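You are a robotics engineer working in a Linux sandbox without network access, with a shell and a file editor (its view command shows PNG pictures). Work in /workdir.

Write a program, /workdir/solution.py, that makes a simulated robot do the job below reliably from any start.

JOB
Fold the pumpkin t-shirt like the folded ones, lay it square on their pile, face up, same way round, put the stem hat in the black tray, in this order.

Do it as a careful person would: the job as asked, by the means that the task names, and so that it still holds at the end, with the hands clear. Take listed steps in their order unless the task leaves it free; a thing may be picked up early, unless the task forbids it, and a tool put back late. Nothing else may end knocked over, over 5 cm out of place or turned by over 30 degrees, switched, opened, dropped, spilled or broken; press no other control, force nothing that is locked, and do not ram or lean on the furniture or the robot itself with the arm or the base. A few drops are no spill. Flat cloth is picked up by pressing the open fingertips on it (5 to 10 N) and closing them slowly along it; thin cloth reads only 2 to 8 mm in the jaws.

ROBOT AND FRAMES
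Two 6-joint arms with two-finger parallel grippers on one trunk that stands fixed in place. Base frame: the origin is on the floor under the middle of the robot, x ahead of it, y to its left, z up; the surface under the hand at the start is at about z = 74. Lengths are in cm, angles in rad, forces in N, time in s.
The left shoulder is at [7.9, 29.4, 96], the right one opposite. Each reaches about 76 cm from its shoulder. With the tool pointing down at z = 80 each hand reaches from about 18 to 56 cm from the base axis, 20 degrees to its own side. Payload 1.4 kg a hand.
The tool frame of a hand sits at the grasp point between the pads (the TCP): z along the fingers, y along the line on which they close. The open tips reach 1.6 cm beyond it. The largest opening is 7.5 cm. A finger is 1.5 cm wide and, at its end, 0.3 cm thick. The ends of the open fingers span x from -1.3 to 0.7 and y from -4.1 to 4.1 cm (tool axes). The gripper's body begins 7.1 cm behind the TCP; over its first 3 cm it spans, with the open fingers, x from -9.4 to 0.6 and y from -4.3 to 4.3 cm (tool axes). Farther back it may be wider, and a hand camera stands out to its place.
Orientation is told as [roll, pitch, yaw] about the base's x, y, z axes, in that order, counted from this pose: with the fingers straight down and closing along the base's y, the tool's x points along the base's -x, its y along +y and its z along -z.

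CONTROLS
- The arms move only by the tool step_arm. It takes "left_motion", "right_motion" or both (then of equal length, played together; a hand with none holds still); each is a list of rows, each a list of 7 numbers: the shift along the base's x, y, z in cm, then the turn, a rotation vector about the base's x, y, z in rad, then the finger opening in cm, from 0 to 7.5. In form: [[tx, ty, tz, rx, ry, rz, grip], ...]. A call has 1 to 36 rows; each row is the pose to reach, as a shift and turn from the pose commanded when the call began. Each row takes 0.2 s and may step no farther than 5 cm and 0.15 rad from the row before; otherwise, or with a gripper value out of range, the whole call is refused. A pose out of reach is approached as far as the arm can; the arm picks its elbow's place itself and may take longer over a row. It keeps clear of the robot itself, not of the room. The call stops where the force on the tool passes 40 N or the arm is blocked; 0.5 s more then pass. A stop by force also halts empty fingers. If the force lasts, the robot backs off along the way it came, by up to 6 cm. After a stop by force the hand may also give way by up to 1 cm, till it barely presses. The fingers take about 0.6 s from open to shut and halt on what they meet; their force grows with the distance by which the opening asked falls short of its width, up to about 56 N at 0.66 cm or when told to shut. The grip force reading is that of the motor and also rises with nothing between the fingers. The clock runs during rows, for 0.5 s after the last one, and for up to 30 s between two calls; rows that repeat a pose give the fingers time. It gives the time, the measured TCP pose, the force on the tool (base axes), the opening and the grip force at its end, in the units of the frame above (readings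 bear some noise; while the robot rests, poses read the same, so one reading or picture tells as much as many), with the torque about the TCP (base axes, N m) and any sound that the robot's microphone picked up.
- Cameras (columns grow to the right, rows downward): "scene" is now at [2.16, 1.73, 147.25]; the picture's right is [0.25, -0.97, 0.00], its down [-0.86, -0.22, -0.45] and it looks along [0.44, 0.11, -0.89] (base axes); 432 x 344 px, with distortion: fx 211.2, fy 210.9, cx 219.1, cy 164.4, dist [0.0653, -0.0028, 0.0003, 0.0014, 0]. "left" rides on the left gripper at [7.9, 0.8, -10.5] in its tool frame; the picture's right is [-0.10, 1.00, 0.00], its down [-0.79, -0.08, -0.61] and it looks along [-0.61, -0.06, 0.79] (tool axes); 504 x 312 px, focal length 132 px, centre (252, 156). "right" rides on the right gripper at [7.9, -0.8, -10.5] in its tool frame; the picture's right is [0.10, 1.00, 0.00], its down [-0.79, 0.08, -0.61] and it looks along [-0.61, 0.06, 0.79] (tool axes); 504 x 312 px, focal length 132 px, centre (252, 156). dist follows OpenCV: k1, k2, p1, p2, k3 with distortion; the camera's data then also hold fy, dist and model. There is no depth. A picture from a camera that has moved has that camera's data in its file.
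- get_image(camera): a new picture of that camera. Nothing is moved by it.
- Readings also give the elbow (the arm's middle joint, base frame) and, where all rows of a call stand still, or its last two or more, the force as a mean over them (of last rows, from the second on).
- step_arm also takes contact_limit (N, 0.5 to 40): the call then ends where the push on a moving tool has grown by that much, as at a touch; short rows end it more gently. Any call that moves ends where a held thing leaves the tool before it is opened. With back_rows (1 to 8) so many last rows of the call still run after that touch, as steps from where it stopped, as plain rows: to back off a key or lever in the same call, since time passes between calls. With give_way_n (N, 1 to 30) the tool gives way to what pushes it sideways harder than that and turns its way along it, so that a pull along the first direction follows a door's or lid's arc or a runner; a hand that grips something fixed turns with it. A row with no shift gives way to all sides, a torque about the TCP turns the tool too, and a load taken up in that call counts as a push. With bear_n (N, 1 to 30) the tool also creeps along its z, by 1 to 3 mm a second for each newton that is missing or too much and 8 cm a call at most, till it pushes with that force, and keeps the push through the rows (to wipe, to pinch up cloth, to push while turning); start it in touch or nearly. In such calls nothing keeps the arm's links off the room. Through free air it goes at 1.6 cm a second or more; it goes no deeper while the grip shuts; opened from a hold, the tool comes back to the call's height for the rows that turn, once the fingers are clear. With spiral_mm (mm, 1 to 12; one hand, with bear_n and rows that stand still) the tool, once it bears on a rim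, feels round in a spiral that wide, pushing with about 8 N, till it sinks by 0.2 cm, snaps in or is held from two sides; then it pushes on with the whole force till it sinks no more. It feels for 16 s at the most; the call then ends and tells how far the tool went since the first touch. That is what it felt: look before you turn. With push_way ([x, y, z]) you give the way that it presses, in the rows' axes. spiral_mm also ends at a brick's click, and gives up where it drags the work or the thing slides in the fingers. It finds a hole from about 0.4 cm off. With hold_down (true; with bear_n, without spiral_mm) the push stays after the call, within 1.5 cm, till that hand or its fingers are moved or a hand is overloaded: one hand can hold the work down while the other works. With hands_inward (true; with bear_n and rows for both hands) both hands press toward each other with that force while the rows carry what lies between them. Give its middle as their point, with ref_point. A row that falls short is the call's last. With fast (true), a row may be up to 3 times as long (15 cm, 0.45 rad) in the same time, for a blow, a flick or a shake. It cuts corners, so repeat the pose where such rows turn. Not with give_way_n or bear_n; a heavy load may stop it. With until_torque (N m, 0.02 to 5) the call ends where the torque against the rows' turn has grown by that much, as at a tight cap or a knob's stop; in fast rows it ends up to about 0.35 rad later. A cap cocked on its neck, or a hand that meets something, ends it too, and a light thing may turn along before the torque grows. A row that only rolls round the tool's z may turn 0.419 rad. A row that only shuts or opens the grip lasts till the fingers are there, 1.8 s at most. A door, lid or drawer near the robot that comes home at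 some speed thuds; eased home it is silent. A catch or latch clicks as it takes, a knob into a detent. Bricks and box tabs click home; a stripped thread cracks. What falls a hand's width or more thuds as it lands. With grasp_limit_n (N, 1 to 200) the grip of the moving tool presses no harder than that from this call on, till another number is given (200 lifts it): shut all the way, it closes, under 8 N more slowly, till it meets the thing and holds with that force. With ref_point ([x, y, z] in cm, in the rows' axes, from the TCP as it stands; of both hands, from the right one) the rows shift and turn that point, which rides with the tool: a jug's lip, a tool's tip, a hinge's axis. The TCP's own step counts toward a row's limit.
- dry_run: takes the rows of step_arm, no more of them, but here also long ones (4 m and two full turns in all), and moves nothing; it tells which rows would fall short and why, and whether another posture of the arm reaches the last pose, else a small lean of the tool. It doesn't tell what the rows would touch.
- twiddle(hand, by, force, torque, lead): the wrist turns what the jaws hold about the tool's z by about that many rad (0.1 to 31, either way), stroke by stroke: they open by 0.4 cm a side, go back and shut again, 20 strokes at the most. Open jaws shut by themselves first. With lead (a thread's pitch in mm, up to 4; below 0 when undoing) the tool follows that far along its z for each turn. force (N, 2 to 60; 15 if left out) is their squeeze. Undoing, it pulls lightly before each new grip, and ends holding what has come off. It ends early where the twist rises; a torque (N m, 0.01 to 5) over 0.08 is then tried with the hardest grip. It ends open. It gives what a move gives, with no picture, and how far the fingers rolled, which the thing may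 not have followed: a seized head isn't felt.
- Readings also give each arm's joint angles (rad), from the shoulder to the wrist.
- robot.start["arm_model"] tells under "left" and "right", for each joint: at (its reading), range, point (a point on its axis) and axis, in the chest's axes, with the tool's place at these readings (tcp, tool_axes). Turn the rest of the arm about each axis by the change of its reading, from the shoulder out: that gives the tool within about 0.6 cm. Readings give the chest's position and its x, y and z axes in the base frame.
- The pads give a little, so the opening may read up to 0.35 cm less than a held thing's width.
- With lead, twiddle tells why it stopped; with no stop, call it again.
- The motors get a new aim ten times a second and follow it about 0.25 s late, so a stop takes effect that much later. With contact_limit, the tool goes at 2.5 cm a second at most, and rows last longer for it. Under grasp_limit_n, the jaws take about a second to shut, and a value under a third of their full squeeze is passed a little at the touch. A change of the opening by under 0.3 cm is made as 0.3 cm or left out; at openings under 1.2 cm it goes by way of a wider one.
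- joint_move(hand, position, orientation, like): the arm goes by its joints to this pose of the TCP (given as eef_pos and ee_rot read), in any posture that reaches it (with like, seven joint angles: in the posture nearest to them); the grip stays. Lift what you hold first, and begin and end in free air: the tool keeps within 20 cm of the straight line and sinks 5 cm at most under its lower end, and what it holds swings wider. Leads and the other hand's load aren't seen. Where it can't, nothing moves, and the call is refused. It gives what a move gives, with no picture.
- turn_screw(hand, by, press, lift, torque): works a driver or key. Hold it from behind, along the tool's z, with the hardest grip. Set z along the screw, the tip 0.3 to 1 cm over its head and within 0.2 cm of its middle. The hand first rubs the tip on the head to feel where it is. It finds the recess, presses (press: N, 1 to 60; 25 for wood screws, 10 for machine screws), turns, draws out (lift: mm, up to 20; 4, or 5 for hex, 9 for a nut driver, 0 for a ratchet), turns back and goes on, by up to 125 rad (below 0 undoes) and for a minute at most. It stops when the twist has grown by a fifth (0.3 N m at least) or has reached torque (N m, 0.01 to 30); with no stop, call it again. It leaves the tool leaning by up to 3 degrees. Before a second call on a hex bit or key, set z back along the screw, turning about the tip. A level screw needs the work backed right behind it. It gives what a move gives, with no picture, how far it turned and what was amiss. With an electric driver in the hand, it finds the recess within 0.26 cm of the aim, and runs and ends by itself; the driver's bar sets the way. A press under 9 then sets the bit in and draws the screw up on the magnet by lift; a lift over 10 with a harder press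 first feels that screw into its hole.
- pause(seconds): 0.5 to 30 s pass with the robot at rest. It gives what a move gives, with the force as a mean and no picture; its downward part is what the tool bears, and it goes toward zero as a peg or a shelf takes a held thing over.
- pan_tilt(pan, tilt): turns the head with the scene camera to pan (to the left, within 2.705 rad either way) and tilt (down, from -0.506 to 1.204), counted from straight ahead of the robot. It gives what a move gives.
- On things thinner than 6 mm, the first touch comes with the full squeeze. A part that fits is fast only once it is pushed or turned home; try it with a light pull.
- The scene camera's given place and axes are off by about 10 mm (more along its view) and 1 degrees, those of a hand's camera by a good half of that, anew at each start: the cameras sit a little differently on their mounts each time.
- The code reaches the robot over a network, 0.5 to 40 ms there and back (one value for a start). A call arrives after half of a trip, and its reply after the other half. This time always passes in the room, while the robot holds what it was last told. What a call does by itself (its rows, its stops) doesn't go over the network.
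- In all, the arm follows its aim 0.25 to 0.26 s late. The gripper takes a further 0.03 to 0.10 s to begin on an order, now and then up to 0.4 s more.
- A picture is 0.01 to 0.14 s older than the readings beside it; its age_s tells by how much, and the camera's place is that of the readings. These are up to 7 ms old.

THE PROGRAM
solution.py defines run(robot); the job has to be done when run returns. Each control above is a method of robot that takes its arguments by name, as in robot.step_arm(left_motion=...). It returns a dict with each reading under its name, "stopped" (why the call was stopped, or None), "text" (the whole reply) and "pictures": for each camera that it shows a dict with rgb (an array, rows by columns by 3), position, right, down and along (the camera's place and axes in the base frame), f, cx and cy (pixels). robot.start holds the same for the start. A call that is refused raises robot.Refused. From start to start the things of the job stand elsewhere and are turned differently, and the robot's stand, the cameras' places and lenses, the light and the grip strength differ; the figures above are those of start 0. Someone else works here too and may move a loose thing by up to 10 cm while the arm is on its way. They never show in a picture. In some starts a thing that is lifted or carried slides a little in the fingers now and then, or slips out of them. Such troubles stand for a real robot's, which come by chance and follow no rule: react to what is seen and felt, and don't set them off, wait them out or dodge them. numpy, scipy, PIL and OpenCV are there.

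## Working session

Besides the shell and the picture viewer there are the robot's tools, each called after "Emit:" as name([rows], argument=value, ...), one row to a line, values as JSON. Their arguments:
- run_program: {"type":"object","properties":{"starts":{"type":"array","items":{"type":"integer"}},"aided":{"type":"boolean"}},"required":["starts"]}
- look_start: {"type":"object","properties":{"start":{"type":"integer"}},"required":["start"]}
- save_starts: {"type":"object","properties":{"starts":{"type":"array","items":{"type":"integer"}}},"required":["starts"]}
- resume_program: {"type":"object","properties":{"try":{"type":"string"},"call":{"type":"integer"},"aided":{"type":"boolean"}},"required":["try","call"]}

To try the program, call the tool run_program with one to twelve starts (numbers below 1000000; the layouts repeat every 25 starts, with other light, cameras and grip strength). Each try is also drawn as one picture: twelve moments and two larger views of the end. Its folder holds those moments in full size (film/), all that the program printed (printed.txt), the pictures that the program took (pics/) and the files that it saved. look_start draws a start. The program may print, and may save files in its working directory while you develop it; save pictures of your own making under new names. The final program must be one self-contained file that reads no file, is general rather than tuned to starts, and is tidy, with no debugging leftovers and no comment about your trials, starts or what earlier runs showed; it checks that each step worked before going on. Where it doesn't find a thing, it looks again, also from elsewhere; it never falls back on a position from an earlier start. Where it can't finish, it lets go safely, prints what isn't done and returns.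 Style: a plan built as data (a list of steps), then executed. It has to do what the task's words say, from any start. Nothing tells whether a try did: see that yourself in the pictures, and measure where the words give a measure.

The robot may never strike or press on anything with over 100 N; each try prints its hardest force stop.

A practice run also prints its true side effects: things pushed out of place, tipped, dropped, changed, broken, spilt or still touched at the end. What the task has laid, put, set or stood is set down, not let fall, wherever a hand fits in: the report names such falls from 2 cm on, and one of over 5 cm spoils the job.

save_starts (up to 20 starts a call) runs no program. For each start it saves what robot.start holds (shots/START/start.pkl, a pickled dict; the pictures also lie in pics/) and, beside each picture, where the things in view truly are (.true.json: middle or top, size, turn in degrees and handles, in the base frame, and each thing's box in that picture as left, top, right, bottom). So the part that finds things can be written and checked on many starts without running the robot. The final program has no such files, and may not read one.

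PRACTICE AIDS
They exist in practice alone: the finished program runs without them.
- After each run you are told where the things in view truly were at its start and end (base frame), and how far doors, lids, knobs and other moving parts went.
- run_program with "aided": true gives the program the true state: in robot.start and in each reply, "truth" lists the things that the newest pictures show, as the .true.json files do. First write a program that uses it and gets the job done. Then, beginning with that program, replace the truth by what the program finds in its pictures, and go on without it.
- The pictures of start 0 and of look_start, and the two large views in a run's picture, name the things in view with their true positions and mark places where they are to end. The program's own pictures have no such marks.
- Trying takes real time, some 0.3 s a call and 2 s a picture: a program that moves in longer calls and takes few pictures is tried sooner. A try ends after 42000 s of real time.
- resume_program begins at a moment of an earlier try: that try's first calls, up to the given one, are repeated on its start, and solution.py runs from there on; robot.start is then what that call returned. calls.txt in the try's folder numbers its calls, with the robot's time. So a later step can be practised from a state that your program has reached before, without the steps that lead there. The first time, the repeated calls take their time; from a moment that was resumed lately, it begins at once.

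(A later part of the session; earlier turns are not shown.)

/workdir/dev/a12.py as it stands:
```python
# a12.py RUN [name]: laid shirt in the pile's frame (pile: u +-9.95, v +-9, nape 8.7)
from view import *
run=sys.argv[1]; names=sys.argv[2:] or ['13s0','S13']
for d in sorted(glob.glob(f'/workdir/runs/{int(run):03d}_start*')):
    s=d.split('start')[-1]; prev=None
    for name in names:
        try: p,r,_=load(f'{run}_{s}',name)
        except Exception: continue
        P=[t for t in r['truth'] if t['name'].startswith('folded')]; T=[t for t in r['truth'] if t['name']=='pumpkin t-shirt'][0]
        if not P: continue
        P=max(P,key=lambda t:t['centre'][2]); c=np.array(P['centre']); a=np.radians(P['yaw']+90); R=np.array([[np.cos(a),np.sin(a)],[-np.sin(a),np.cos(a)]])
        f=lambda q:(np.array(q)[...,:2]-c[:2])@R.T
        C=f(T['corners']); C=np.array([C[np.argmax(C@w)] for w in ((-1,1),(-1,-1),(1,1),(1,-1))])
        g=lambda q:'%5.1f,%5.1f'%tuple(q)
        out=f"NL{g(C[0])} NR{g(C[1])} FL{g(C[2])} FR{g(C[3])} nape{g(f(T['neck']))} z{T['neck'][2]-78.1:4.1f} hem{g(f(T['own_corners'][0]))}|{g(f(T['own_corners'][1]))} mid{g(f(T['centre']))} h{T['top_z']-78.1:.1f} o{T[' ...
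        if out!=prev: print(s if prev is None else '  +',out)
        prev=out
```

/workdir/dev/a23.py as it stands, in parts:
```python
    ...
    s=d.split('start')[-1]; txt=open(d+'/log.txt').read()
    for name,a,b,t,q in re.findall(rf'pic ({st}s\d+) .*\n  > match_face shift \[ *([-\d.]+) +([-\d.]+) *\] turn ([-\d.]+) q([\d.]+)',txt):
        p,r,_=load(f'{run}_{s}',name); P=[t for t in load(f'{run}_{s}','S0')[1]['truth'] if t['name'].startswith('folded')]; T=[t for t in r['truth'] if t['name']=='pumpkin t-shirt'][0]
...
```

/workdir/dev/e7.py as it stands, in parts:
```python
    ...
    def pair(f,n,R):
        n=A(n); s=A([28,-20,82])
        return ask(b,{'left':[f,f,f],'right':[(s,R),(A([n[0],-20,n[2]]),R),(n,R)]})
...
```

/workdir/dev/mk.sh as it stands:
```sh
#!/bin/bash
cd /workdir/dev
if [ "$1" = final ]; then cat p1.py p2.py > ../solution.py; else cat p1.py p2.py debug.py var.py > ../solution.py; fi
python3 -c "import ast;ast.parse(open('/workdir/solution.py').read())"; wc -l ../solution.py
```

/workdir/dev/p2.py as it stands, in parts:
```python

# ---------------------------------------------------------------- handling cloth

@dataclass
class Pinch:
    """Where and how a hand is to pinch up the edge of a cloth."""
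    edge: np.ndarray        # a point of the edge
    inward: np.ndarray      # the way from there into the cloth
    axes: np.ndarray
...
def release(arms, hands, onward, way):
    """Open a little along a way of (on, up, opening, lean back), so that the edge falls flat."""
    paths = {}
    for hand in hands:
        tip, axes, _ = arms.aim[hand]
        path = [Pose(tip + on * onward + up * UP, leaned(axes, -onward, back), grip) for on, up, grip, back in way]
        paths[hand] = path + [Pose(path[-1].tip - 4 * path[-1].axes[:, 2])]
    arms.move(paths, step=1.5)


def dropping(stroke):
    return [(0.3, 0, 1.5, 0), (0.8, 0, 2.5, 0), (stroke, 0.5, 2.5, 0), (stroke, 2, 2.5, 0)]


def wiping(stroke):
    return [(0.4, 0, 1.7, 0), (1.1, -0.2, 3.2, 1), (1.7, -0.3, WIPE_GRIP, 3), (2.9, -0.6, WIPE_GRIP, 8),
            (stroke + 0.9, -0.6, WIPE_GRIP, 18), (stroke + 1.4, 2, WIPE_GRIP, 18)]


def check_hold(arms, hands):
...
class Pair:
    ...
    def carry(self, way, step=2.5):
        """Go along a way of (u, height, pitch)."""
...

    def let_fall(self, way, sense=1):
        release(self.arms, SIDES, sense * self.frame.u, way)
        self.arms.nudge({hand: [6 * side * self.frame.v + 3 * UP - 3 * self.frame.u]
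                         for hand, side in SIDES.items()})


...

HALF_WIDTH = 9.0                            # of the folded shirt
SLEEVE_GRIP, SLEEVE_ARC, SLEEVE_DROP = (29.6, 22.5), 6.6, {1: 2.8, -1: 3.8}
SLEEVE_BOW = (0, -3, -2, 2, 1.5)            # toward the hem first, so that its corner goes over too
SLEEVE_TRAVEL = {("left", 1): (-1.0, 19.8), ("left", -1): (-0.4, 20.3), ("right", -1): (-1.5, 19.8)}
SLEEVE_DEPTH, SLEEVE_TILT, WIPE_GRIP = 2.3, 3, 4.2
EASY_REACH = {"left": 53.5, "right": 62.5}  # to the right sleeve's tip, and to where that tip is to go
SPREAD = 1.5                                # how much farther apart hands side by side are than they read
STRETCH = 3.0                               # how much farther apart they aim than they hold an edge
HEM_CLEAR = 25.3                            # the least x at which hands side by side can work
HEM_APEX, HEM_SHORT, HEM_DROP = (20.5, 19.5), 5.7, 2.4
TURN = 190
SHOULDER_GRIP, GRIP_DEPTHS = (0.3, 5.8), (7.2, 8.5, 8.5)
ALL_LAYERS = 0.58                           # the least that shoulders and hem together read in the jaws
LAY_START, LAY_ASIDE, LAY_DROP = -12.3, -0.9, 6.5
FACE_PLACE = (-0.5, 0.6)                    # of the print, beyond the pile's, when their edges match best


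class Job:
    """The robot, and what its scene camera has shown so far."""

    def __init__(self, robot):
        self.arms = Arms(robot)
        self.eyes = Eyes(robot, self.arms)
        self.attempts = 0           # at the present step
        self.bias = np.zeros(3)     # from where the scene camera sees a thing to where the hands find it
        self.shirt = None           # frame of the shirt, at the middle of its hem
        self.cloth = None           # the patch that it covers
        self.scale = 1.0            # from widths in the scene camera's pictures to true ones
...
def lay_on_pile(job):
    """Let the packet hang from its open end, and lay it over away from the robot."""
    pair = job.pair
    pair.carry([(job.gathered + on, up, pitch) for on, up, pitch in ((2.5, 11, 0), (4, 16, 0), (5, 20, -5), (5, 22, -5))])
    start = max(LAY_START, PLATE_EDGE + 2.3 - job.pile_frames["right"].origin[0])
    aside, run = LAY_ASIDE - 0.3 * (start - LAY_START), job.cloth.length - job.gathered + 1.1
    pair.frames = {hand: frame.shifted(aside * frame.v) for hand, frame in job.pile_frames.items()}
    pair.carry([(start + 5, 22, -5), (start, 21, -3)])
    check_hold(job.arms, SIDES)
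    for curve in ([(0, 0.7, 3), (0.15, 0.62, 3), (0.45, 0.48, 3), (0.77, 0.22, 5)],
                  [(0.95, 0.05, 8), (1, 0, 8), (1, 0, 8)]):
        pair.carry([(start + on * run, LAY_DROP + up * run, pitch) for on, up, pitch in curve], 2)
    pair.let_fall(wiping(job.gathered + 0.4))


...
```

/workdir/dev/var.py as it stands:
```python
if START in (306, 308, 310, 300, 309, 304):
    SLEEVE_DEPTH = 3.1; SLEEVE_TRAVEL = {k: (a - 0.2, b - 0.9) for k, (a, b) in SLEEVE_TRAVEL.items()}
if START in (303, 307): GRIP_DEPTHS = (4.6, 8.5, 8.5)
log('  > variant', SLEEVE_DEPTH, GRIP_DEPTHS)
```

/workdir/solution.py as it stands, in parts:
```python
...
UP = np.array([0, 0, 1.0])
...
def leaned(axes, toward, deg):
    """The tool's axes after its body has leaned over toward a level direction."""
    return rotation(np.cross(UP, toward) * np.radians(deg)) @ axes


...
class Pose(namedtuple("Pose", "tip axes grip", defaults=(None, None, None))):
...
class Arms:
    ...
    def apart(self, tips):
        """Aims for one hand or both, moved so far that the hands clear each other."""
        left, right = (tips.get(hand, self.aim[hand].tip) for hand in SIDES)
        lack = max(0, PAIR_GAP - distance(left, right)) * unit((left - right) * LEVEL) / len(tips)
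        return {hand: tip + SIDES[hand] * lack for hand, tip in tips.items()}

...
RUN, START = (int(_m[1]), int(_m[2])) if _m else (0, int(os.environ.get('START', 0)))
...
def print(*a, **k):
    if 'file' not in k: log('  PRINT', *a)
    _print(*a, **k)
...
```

```bash
cd /workdir/runs; for d in 031_* 032_*; do echo "$d $(grep -h 'square:' $d/log.txt) $(grep -h match_face $d/log.txt | sed 's/  > match_face//' | tr '\n' '|') $(grep -h PRINT $d/log.txt | cut -c1-90 | tr '\n' '|')"; done; cd ../dev; python3 a12.py 32
```

```text
031_start250   > square: True  shift [3.72 0.26] turn 1.0 q0.95| shift [-0.7  0. ] turn 1.0 q0.97| 
031_start252   > square: True  shift [8.02 1.57] turn -2.0 q0.98| shift [-1.35  0.49] turn 5.0 q0.98| 
031_start253   > square: False    PRINT Trouble in 'set it square on the pile': the shirt's face is not to be seen|  PRINT Trouble in 'set it square on the pile': the shirt's face is not to be seen|  PRINT Trouble in 'set it square on the pile': the shirt's face is not to be seen|  PRINT Trouble in 'set it square on the pile': the shirt's face is not to be seen|
031_start254   > square: True  shift [3.24 0.33] turn -6.0 q0.97| shift [-0.73 -0.1 ] turn 1.0 q0.98| 
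031_start255   > square: True  shift [7.7  2.15] turn -12.0 q0.97| shift [-1.72  0.29] turn 3.0 q0.96| 
031_start256   > square: True  shift [-2.91  0.25] turn 8.0 q0.95| shift [-0.92 -0.37] turn -2.0 q0.97| 
031_start258   > square: True  shift [0.43 0.44] turn -2.0 q0.97| 
031_start259   > square: False  shift [1.88 2.66] turn -19.0 q0.85| shift [1.82 2.81] turn -24.0 q0.84| shift [1.73 2.73] turn -21.0 q0.84| shift [1.84 2.66] turn -20.0 q0.84|   PRINT Trouble in 'take the folded shirt by its open end': the cloth slipped out of the f|  PRINT Trouble in 'set it square on the pile': a part of the shirt hangs off the pile|  PRINT Trouble in 'set it square on the pile': a part of the shirt hangs off the pile|  PRINT Trouble in 'set it square on the pile': a part of the shirt hangs off the pile|  PRINT Trouble in 'set it square on the pile': a part of the shirt hangs off the pile|
031_start260   > square: True  shift [-0.35  1.06] turn 1.0 q0.98| 
031_start281   > square: True  shift [1.95 0.27] turn 4.0 q0.97| shift [-0.56  0.14] turn -3.0 q0.98| 
031_start283   > square: True  shift [-3.43  0.49] turn 4.0 q0.95| shift [-0.77 -0.05] turn 1.0 q0.96| 
031_start285   > square: True  shift [1.81 1.16] turn -10.0 q0.97| shift [-0.25 -0.17] turn 1.0 q0.96| 
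032_start300   > square: True  shift [3.76 0.15] turn -1.0 q0.96| shift [-0.62  0.71] turn 1.0 q0.98| 
032_start303   > square: True  shift [3.77 0.38] turn -3.0 q0.97| shift [-0.43  0.24] turn -2.0 q0.98|   PRINT Trouble in 'take the folded shirt by its open end': the hem is not in the grip|
032_start304   > square: True  shift [ 1.29 -0.98] turn -3.0 q0.97| shift [-0.09  0.99] turn -2.0 q0.96| 
032_start305   > square: True  shift [ 2.99 -0.03] turn 4.0 q0.98| shift [-0.79  0.49] turn 0.0 q0.97| 
032_start306   > square: True  shift [0.45 0.82] turn -2.0 q0.97| 
032_start307   > square: True  shift [3.69 0.48] turn 8.0 q0.99| shift [0.08 0.23] turn 3.0 q0.97|   PRINT Trouble in 'take the folded shirt by its open end': the hem is not in the grip|
032_start308   > square: True  shift [0.79 0.93] turn 5.0 q0.98| shift [0.13 0.49] turn -4.0 q0.97| 
032_start309   > square: True  shift [ 3.42 -1.01] turn 5.0 q0.97| shift [0.44 0.56] turn -4.0 q0.93| 
032_start310   > square: True  shift [ 0.47 -1.59] turn 8.0 q0.95| shift [-0.32  0.44] turn 7.0 q0.95|   PRINT Trouble in 'take the folded shirt by its open end': the hem is not in the grip|
032_start331   > square: True  shift [-0.37  0.27] turn -3.0 q0.98| 
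032_start333   > square: True  shift [-0.98  0.89] turn 7.0 q0.99| shift [-0.62  0.46] turn 4.0 q0.98| 
032_start335   > square: True  shift [-0.09  1.32] turn 9.0 q0.95| shift [-0.4   0.77] turn 3.0 q0.98| 
300 NL -6.0,  8.5 NR -6.3,-10.1 FL 10.5,  8.9 FR 11.8, -8.6 nape 12.4,  0.5 z 0.2 hem  9.6,  3.6|  9.6, -7.9 mid  2.3, -0.6 h4.0 o0.3
  + NL-10.3,  8.5 NR -9.8,-10.1 FL  6.3,  9.6 FR  7.0, -9.9 nape  8.4,  0.8 z 0.1 hem  5.9,  4.3|  6.6, -7.3 mid -1.4, -0.3 h3.8 o0.3
303 NL -5.6,  8.6 NR -6.1,-10.2 FL 12.4,  7.7 FR 10.5, -9.9 nape 10.6,  0.1 z-2.2 hem  8.3,  3.2|  7.4, -3.8 mid  1.7, -0.8 h3.8 o0.29
  + NL -9.5,  8.7 NR-10.1,-10.1 FL  8.1,  8.1 FR  6.1,-10.3 nape  8.3, -0.2 z 0.1 hem  4.9,  3.4|  4.0, -4.2 mid -2.0, -0.8 h3.6 o0.31
304 NL -8.7,  7.0 NR -7.8, -9.3 FL  7.7,  8.5 FR  9.1, -9.2 nape  9.7, -2.3 z 0.5 hem  8.5,  2.8|  9.1, -4.3 mid  0.0, -1.3 h3.4 o0.27
  + NL -9.8,  7.9 NR -8.9, -8.1 FL  6.6,  9.7 FR  8.7, -7.3 nape  8.3, -0.4 z 0.6 hem  7.4,  4.2|  8.4, -3.4 mid -1.1, -0.0 h2.8 o0.27
305 NL -5.6,  7.6 NR -5.7,-10.7 FL 10.7,  8.5 FR 10.8,-10.0 nape 12.0, -0.0 z-0.6 hem  9.9,  4.1|  9.6, -8.5 mid  2.4, -1.4 h3.9 o0.31
  + NL -8.6,  8.6 NR -9.7, -9.8 FL  8.8,  7.6 FR  7.3,-11.1 nape  8.3, -0.3 z 0.7 hem  7.0,  4.2|  7.1, -9.5 mid -1.1, -0.9 h3.6 o0.31
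306 NL -8.8,  7.9 NR -8.7, -9.6 FL  7.9,  9.6 FR  8.2, -8.9 nape  8.8,  2.0 z 0.2 hem  7.0,  5.3|  7.2, -6.7 mid -0.7, -0.3 h3.3 o0.29
307 NL -6.4,  7.4 NR -4.4,-11.0 FL  9.2, 11.1 FR 12.7, -6.8 nape 11.2,  2.1 z-1.7 hem  9.5,  7.5|  9.9, -4.8 mid  2.8, -0.3 h3.2 o0.29
  + NL -8.8,  7.7 NR -8.4,-10.7 FL  6.4, 10.5 FR  7.9, -9.2 nape  8.9,  0.9 z 0.1 hem  7.0,  6.7|  6.7, -6.0 mid -0.6, -0.7 h3.5 o0.3
308 NL-10.0,  7.5 NR -9.1, -7.4 FL  6.1,  9.6 FR  9.4, -7.1 nape  9.5, -0.0 z 0.2 hem  6.4,  5.5|  7.2, -4.2 mid -0.8,  0.3 h3.7 o0.29
  + NL-10.0,  7.6 NR -9.9, -7.3 FL  6.1,  9.5 FR  8.2, -8.4 nape  8.8, -0.8 z 0.2 hem  6.4,  5.5|  6.4, -5.3 mid -1.2,  0.0 h3.8 o0.29
309 NL -6.7,  4.5 NR -5.0,-10.1 FL  9.2,  7.6 FR 12.1, -7.8 nape 11.2, -0.1 z 0.1 hem  8.0,  3.8|  9.6, -5.4 mid  2.0, -1.5 h4.2 o0.25
  + NL -7.7,  5.9 NR -9.0, -7.5 FL  7.5,  7.5 FR  7.5, -8.2 nape  8.5,  0.4 z 1.3 hem  7.1,  3.9|  7.0, -5.6 mid -0.4, -0.4 h4.4 o0.23
310 NL-10.0,  4.7 NR -8.2,-10.9 FL  5.1,  9.0 FR  9.5, -6.9 nape  5.6, -3.0 z 4.2 hem  6.5,  5.3|  6.8, -4.6 mid -1.0, -1.9 h5.0 o0.24
  + NL-10.2,  6.4 NR -9.4, -9.4 FL  5.2,  9.4 FR  8.1, -7.3 nape  7.8, -0.9 z 0.1 hem  6.4,  5.7|  5.9, -4.3 mid -1.6, -0.7 h3.4 o0.26
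331 NL -8.4,  9.2 NR -9.9, -9.2 FL  7.7,  9.1 FR  6.6,-10.3 nape  8.3,  1.0 z 0.2 hem  7.2,  2.4|  6.6, -6.9 mid -1.0, -0.4 h3.7 o0.29
333 NL-10.7,  8.1 NR -9.4,-10.3 FL  6.6,  9.3 FR  8.0, -8.6 nape  8.5,  1.0 z 0.1 hem  5.5,  6.7|  5.9, -6.2 mid -1.7, -0.6 h3.2 o0.31
  + NL-10.4,  8.1 NR -9.5,-10.3 FL  6.6,  9.3 FR  7.7, -9.1 nape  8.6,  0.6 z 0.1 hem  5.5,  6.7|  5.8, -6.5 mid -1.6, -0.8 h3.0 o0.31
335 NL -9.6,  9.3 NR -7.8, -9.1 FL  7.9,  9.0 FR  9.2, -6.3 nape  8.4, -0.1 z 0.1 hem  5.9,  7.2|  6.4, -4.9 mid -1.1,  0.6 h3.7 o0.28
  + NL -9.5,  9.4 NR -8.8, -8.9 FL  7.2,  9.5 FR  8.2, -7.8 nape  8.4, -0.3 z 0.1 hem  5.9,  7.3|  6.4, -5.1 mid -1.3,  0.5 h3.3 o0.29
```

```bash
cd /workdir/dev; cat a23.py; python3 a23.py 32 2>&1 | tail -30
```

```text
# a23.py RUN..: match_face estimate vs the true box of the laid shirt (pile frame)
from view import *
import re
E=[]
for run in sys.argv[1:]:
  st=13 if int(run)>30 else 12
  for d in sorted(glob.glob(f'/workdir/runs/{int(run):03d}_start*')):
    s=d.split('start')[-1]; txt=open(d+'/log.txt').read()
    for name,a,b,t,q in re.findall(rf'pic ({st}s\d+) .*\n  > match_face shift \[ *([-\d.]+) +([-\d.]+) *\] turn ([-\d.]+) q([\d.]+)',txt):
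        p,r,_=load(f'{run}_{s}',name); P=[t for t in load(f'{run}_{s}','S0')[1]['truth'] if t['name'].startswith('folded')]; T=[t for t in r['truth'] if t['name']=='pumpkin t-shirt'][0]
        P=max(P,key=lambda t:t['centre'][2]); c=np.array(P['centre']); an=np.radians(P['yaw']+90); R=np.array([[np.cos(an),np.sin(an)],[-np.sin(an),np.cos(an)]])
        f=lambda q:(np.array(q)[...,:2]-c[:2])@R.T
        C=f(T['corners']); C=np.array([C[np.argmax(C@w)] for w in ((-1,1),(-1,-1),(1,1),(1,-1))]); n=f(T['neck'])
        u=(C[:2,0].mean()+n[0]+1.25)/2; v=C[:,1].mean()
        t1=np.degrees(np.arctan2(C[2:,1].mean()-C[:2,1].mean(),C[2:,0].mean()-C[:2,0].mean())); t2=np.degrees(np.arctan2(C[1::2,0].mean()-C[::2,0].mean(),C[::2,1].mean()-C[1::2,1].mean()))
        if float(q)<.8 or abs(v)>2.5: continue
        print(run,s,name,'pile y %.0f'%c[1],'est %.1f %.1f %3.0f'%(float(a)+.5,float(b),float(t)),'| true %.1f %.1f sides %3.0f ends %3.0f'%(u,v,t1,t2),'q',q); E.append((u-float(a)-.5,v-float(b),(t1+t2)/2-float(t),c[1]))
E=np.array(E); print('true-est mean',E.mean(0).round(2),'sd',E.std(0).round(2),'slope v on y',np.polyfit(E[:,3],E[:,1],1).round(3))
32 300 13s0 pile y -17 est 4.3 0.1  -1 | true 3.8 -0.3 sides   3 ends   2 q 0.96
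32 300 13s1 pile y -17 est -0.1 0.7   1 | true -0.2 -0.5 sides   2 ends   2 q 0.98
32 303 13s0 pile y -26 est 4.3 0.4  -3 | true 3.0 -1.0 sides  -1 ends  -4 q 0.97
32 303 13s1 pile y -26 est 0.1 0.2  -2 | true -0.2 -0.9 sides  -1 ends  -4 q 0.98
32 304 13s0 pile y -24 est 1.8 -1.0  -3 | true 1.3 -0.7 sides   3 ends   4 q 0.97
32 304 13s1 pile y -24 est 0.4 1.0  -2 | true 0.1 0.5 sides   5 ends   5 q 0.96
32 305 13s0 pile y -15 est 3.5 -0.0   4 | true 3.8 -1.1 sides   3 ends   0 q 0.98
32 305 13s1 pile y -15 est -0.3 0.5   0 | true 0.2 -1.2 sides  -4 ends  -4 q 0.97
32 306 13s0 pile y -16 est 0.9 0.8  -2 | true 0.6 -0.2 sides   4 ends   1 q 0.97
32 307 13s0 pile y -12 est 4.2 0.5   8 | true 3.5 0.2 sides  14 ends   9 q 0.99
32 307 13s1 pile y -12 est 0.6 0.2   3 | true 0.8 -0.4 sides   8 ends   3 q 0.97
32 308 13s0 pile y -19 est 1.3 0.9   5 | true 0.6 0.6 sides   4 ends   8 q 0.98
32 308 13s1 pile y -19 est 0.6 0.5  -4 | true 0.0 0.3 sides   1 ends   4 q 0.97
32 309 13s0 pile y -10 est 3.9 -1.0   5 | true 3.3 -1.4 sides   9 ends   9 q 0.97
32 309 13s1 pile y -10 est 0.9 0.6  -4 | true 0.6 -0.6 sides   1 ends  -4 q 0.93
32 310 13s0 pile y -20 est 1.0 -1.6   8 | true -1.1 -1.0 sides  14 ends  11 q 0.95
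32 310 13s1 pile y -20 est 0.2 0.4   7 | true -0.4 -0.2 sides   9 ends   7 q 0.95
32 331 13s0 pile y -16 est 0.1 0.3  -3 | true 0.2 -0.3 sides  -2 ends  -4 q 0.98
32 333 13s0 pile y -19 est -0.5 0.9   7 | true -0.2 -0.4 sides   5 ends   4 q 0.99
32 333 13s1 pile y -19 est -0.1 0.5   4 | true -0.1 -0.5 sides   4 ends   3 q 0.98
32 335 13s0 pile y -20 est 0.4 1.3   9 | true 0.5 0.7 sides   4 ends   5 q 0.95
32 335 13s1 pile y -20 est 0.1 0.8   3 | true 0.2 0.4 sides   2 ends   3 q 0.98
true-est mean [ -0.32  -0.68   1.48 -17.85] sd [0.56 0.53 3.17 4.56] slope v on y [-0.011 -0.888]
```

```bash
cd /workdir/dev; python3 - <<'E'
s=open('p2.py').read()
def rep(a,b):
    global s
    assert s.count(a)==1,(a,s.count(a)); s=s.replace(a,b)
rep('''        path = [Pose(tip + on * onward + up * UP, leaned(axes, -onward, back), grip) for on, up, grip, back in way]
''','''        path = [Pose(tip + on * onward + up * UP, leaned(axes, -onward, back), grip)
                for on, up, grip, back in way]
''')
rep('''def dropping(stroke):
''','''def dropping(stroke):
    """A release that lets the edge fall while the fingers move on."""
''')
rep('''def wiping(stroke):
    return [(0.4, 0, 1.7, 0), (1.1, -0.2, 3.2, 1), (1.7, -0.3, WIPE_GRIP, 3), (2.9, -0.6, WIPE_GRIP, 8),
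            (stroke + 0.9, -0.6, WIPE_GRIP, 18), (stroke + 1.4, 2, WIPE_GRIP, 18)]
''','''def wiping(stroke):
    """A release that strokes the gathered cloth out flat."""
    return [(0.4, 0, 1.7, 0), (1.1, -0.2, 3.2, 1), (1.7, -0.3, 4.2, 3), (2.9, -0.6, 4.2, 8),
            (stroke + 0.9, -0.6, 4.2, 18), (stroke + 1.4, 2, 4.2, 18)]
''')
rep('''    def let_fall(self, way, sense=1):
''','''    def let_fall(self, way, sense=1):
        """Release the edge along the frame's heading, or against it, and take the hands apart."""
''')
rep('''# ---------------------------------------------------------------- handling cloth

@dataclass''','''# ---------------------------------------------------------------- handling cloth

SPREAD = 1.5    # how much farther apart hands side by side are than they read
STRETCH = 3.0   # how much farther apart they aim than they hold an edge


@dataclass''')
a=s.index('HALF_WIDTH = 9.0 '); b=s.index('\n\nclass Job:')
s=s[:a]+'''HALF_WIDTH = 9.0                            # of the folded shirt
SLEEVE_GRIP = (29.6, 22.5)                  # where on its edge a sleeve is pinched
SLEEVE_DEPTH, SLEEVE_TILT = 2.3, 3          # how deep that pinch is, and how far the hand leans outward
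SLEEVE_ARC = 6.6                            # how high the sleeve is swung
SLEEVE_BOW = (0, -3, -2, 2, 1.5)            # toward the hem first, so that its corner goes over too
SLEEVE_DROP = {1: 2.8, -1: 3.8}             # how high it is let go, by side
SLEEVE_TRAVEL = {("left", 1): (-1.0, 19.8),     # along and across the shirt, by hand and side
                 ("left", -1): (-0.4, 20.3),
                 ("right", -1): (-1.5, 19.8)}
EASY_REACH = {"left": 53.5, "right": 62.5}  # to the right sleeve's tip, and to where that tip is to go
HEM_CLEAR = 25.3                            # the least x at which hands side by side can work
HEM_APEX = (20.5, 19.5)                     # x and height to which the hem is lifted
HEM_SHORT, HEM_DROP = 5.7, 2.4              # how far short of the nape and how high it is let go
TURN = 190                                  # of the hand, for a half turn of the packet under it
SHOULDER_GRIP = (0.3, 5.8)                  # where the packet's open end is pinched
GRIP_DEPTHS = (7.2, 8.5, 8.5)               # of that pinch, attempt by attempt
ALL_LAYERS = 0.58                           # the least that shoulders and hem together read in the jaws
LAY_START, LAY_ASIDE = -12.3, -0.9          # where the hanging packet is lowered, from the pile's middle
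LAY_DROP = 6.5                              # how high its open end is let go
FACE_PLACE = (-0.5, 0.6)                    # of the print, beyond the pile's, when their edges match best
'''+s[b:]
rep('''    pair.carry([(job.gathered + on, up, pitch) for on, up, pitch in ((2.5, 11, 0), (4, 16, 0), (5, 20, -5), (5, 22, -5))])
''','''    lifting = [(2.5, 11, 0), (4, 16, 0), (5, 20, -5), (5, 22, -5)]
    pair.carry([(job.gathered + on, up, pitch) for on, up, pitch in lifting])
''')
open('p2.py','w').write(s)
E
: > var.py
./mk.sh final; awk 'length>112{print FILENAME": "FNR": "length}' ../solution.py; python3 -m pyflakes ../solution.py 2>&1 | head; python3 - <<'E'
import ast,re,collections
s=open('/workdir/solution.py').read(); t=ast.parse(s)
names=collections.Counter(re.findall(r'[A-Za-z_]\w*',s))
defs=set()
for n in ast.walk(t):
    if isinstance(n,(ast.FunctionDef,ast.ClassDef)): defs.add(n.name)
for n in t.body:
    if isinstance(n,ast.Assign):
        for x in ast.walk(n.targets[0]):
            if isinstance(x,ast.Name): defs.add(x.id)
print([d for d in defs if names[d]<2])
print(re.findall(r'.*(?:open\(|print\(|truth|pickle|START\b).*',s))
E
cat fake.py
```

```text
1367 ../solution.py
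python3.13: No module named pyflakes
[]
["LAY_START, LAY_ASIDE = -12.3, -0.9          # where the hanging packet is lowered, from the pile's middle", '    start = max(LAY_START, PLATE_EDGE + 2.3 - job.pile_frames["right"].origin[0])', '    aside, run = LAY_ASIDE - 0.3 * (start - LAY_START), job.cloth.length - job.gathered + 1.1', '            print(f"Trouble in \'{step.name}\': {trouble}")', '            print("Not done:", "; ".join(step.name for step in PLAN[index:]))']
# offline smoke test: an ideal robot that returns saved pictures
import sys,pickle,glob,json,os,numpy as np,runpy
from scipy.spatial.transform import Rotation as Rot
from view import load
def things(n): return json.load(open(glob.glob(f'/workdir/shots/{n}/pics/*scene.true.json')[0]))['things']
def centre(n,name): return np.array([t for t in things(n) if t['name']==name][0]['centre'])*[1,1,0]
class Fake:
    class Refused(Exception): pass
    def __init__(s,n):
        s.start=pickle.load(open(f'/workdir/shots/0/start.pkl','rb')); s.s=dict(s.start); s.s['stopped']=None; s.s['text']=''; s.phase=0; s.n=n
    def step_arm(s,**kw):
        s.s=dict(s.s); n=None
        for h in ('left','right'):
            m=kw.get(h+'_motion')
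            if m is None: continue
            m=np.array(m); assert len(m)<=36 and n in (None,len(m)); n=len(m)
            full=np.vstack([np.zeros(7),m]); st=np.linalg.norm(np.diff(full[:,:3],axis=0),axis=1).max(); r=Rot.from_rotvec(full[:,3:6]); tr=(r[1:]*r[:-1].inv()).magnitude().max()
            assert st<=5 and tr<=.15 and m[:,6].min()>=0 and m[:,6].max()<=7.5,(st,tr)
            s.s[h+'_eef_pos']=np.array(s.s[h+'_eef_pos'])+m[-1,:3]; s.s[h+'_ee_rot']=list((Rot.from_rotvec(m[-1,3:6])*Rot.from_euler('xyz',s.s[h+'_ee_rot'])).as_euler('xyz'))
            s.s[h+'_opening']=round(max(.8,m[-1,6]),2)
            if 'bear_n' in kw: s.s[h+'_eef_pos'][2]=75.8
        s.s['time_s']+=.2*n+.5; return s.s
    def get_image(s,camera):
        if camera!='scene': return s.s
        p=[s.start['pictures']['scene'],None,load('15_0','B')[0],load('15_0','P')[0],load('15_0','X')[0],load('15_0','T')[0],load('19_0','Y')[0],load('19_0','Y')[0]][s.phase]
        if p is None: p=dict(s.start['pictures']['scene'])
        d=centre(s.n,'pumpkin t-shirt')-centre(0,'pumpkin t-shirt'); d[0]*=s.phase<3
        return {**s.s,'pictures':{'scene':{**p,'position':p['position']+d}}}
    def pan_tilt(s,**k): return s.s
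    def pause(s,**k): return s.s
os.makedirs('/tmp/f',exist_ok=True); os.chdir('/tmp/f')
for n in sys.argv[1:]:
    os.environ['START']=n; g=runpy.run_path('/workdir/solution.py'); G=g['run'].__globals__; r=Fake(int(n)%25)
    G['match']=lambda *a,**k:(np.zeros(3),1.); G['mount_error']=lambda *a:np.zeros(3); G['white_balance']=lambda p:np.array([1.05,1.22,1.27]); ft=G['find_tray']; G['find_tray']=lambda p,*a: None if a else ft(p)
    fh=G['find_hat']; G['find_hat']=lambda p,near,close=False: near if close else (near if r.phase==7 else fh(p,near))
    G['Pinch'].left_behind=lambda s,p:False; G['match_face']=lambda a,b:(a.frame.shifted(np.array([1.5,0,0])),.9)
    def stepper(st,phase):
        def act(job): job.bias=np.array([1.3,.5,0]); st.act(job); r.phase=phase; job.see_shirt() if phase==3 else job.see_packet() if phase==5 else 0
        return st._replace(act=act)
    P=G['PLAN']
    for i,st in enumerate(P):
        for key,ph in (('left side',1),('right side',2),('pull the hem',3),('hem up',4),('round',5),('lay it',6),('hat',7)):
            if key in st.name: P[i]=stepper(st,ph)
        if 'left side' in st.name: P[i]=P[i]._replace(done=lambda job,d=st.done:d(job) or r.phase>=1)
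    if 'D' in G: G['D'].resume=None
    g['run'](r); print(n,'t',round(r.s['time_s']))
```

```bash
cd /workdir/dev; python3 fake.py 8 10; cp p1.py old_p1_33.py; cp p2.py old_p2_33.py; cp ../solution.py final_33.py; md5sum ../solution.py; ls ../runs/032_start300 ../runs/032_start300/pics | head -60
```

```text
8 t 275
10 t 274
e374f794a7010fd42cb37df26ea3bd85  ../solution.py
../runs/032_start300:
calls.txt
film
film.png
log.txt
p_0s0.pkl
p_0s1.pkl
p_10l0.pkl
p_10l1.pkl
p_10r0.pkl
p_10r1.pkl
p_10s0.pkl
p_11l0.pkl
p_11l1.pkl
p_11l2.pkl
p_11l3.pkl
p_11l4.pkl
p_11r0.pkl
p_11r1.pkl
p_11r2.pkl
p_11r3.pkl
p_11r4.pkl
p_11r5.pkl
p_12l0.pkl
p_12l1.pkl
p_12l2.pkl
p_12r0.pkl
p_13s0.pkl
p_13s1.pkl
p_14r0.pkl
p_14r1.pkl
p_14r2.pkl
p_14r3.pkl
p_14s0.pkl
p_14s1.pkl
p_14s2.pkl
p_14s3.pkl
p_1l0.pkl
p_1r0.pkl
p_2l0.pkl
p_2l1.pkl
p_2l2.pkl
p_2l3.pkl
p_2l4.pkl
p_2s0.pkl
p_2s1.pkl
p_2s2.pkl
p_2s3.pkl
p_2s4.pkl
p_3s0.pkl
p_4l0.pkl
p_4l1.pkl
p_4l2.pkl
p_4l3.pkl
p_4l4.pkl
p_4s0.pkl
p_4s1.pkl
p_4s2.pkl
p_4s3.pkl
p_4s4.pkl
```

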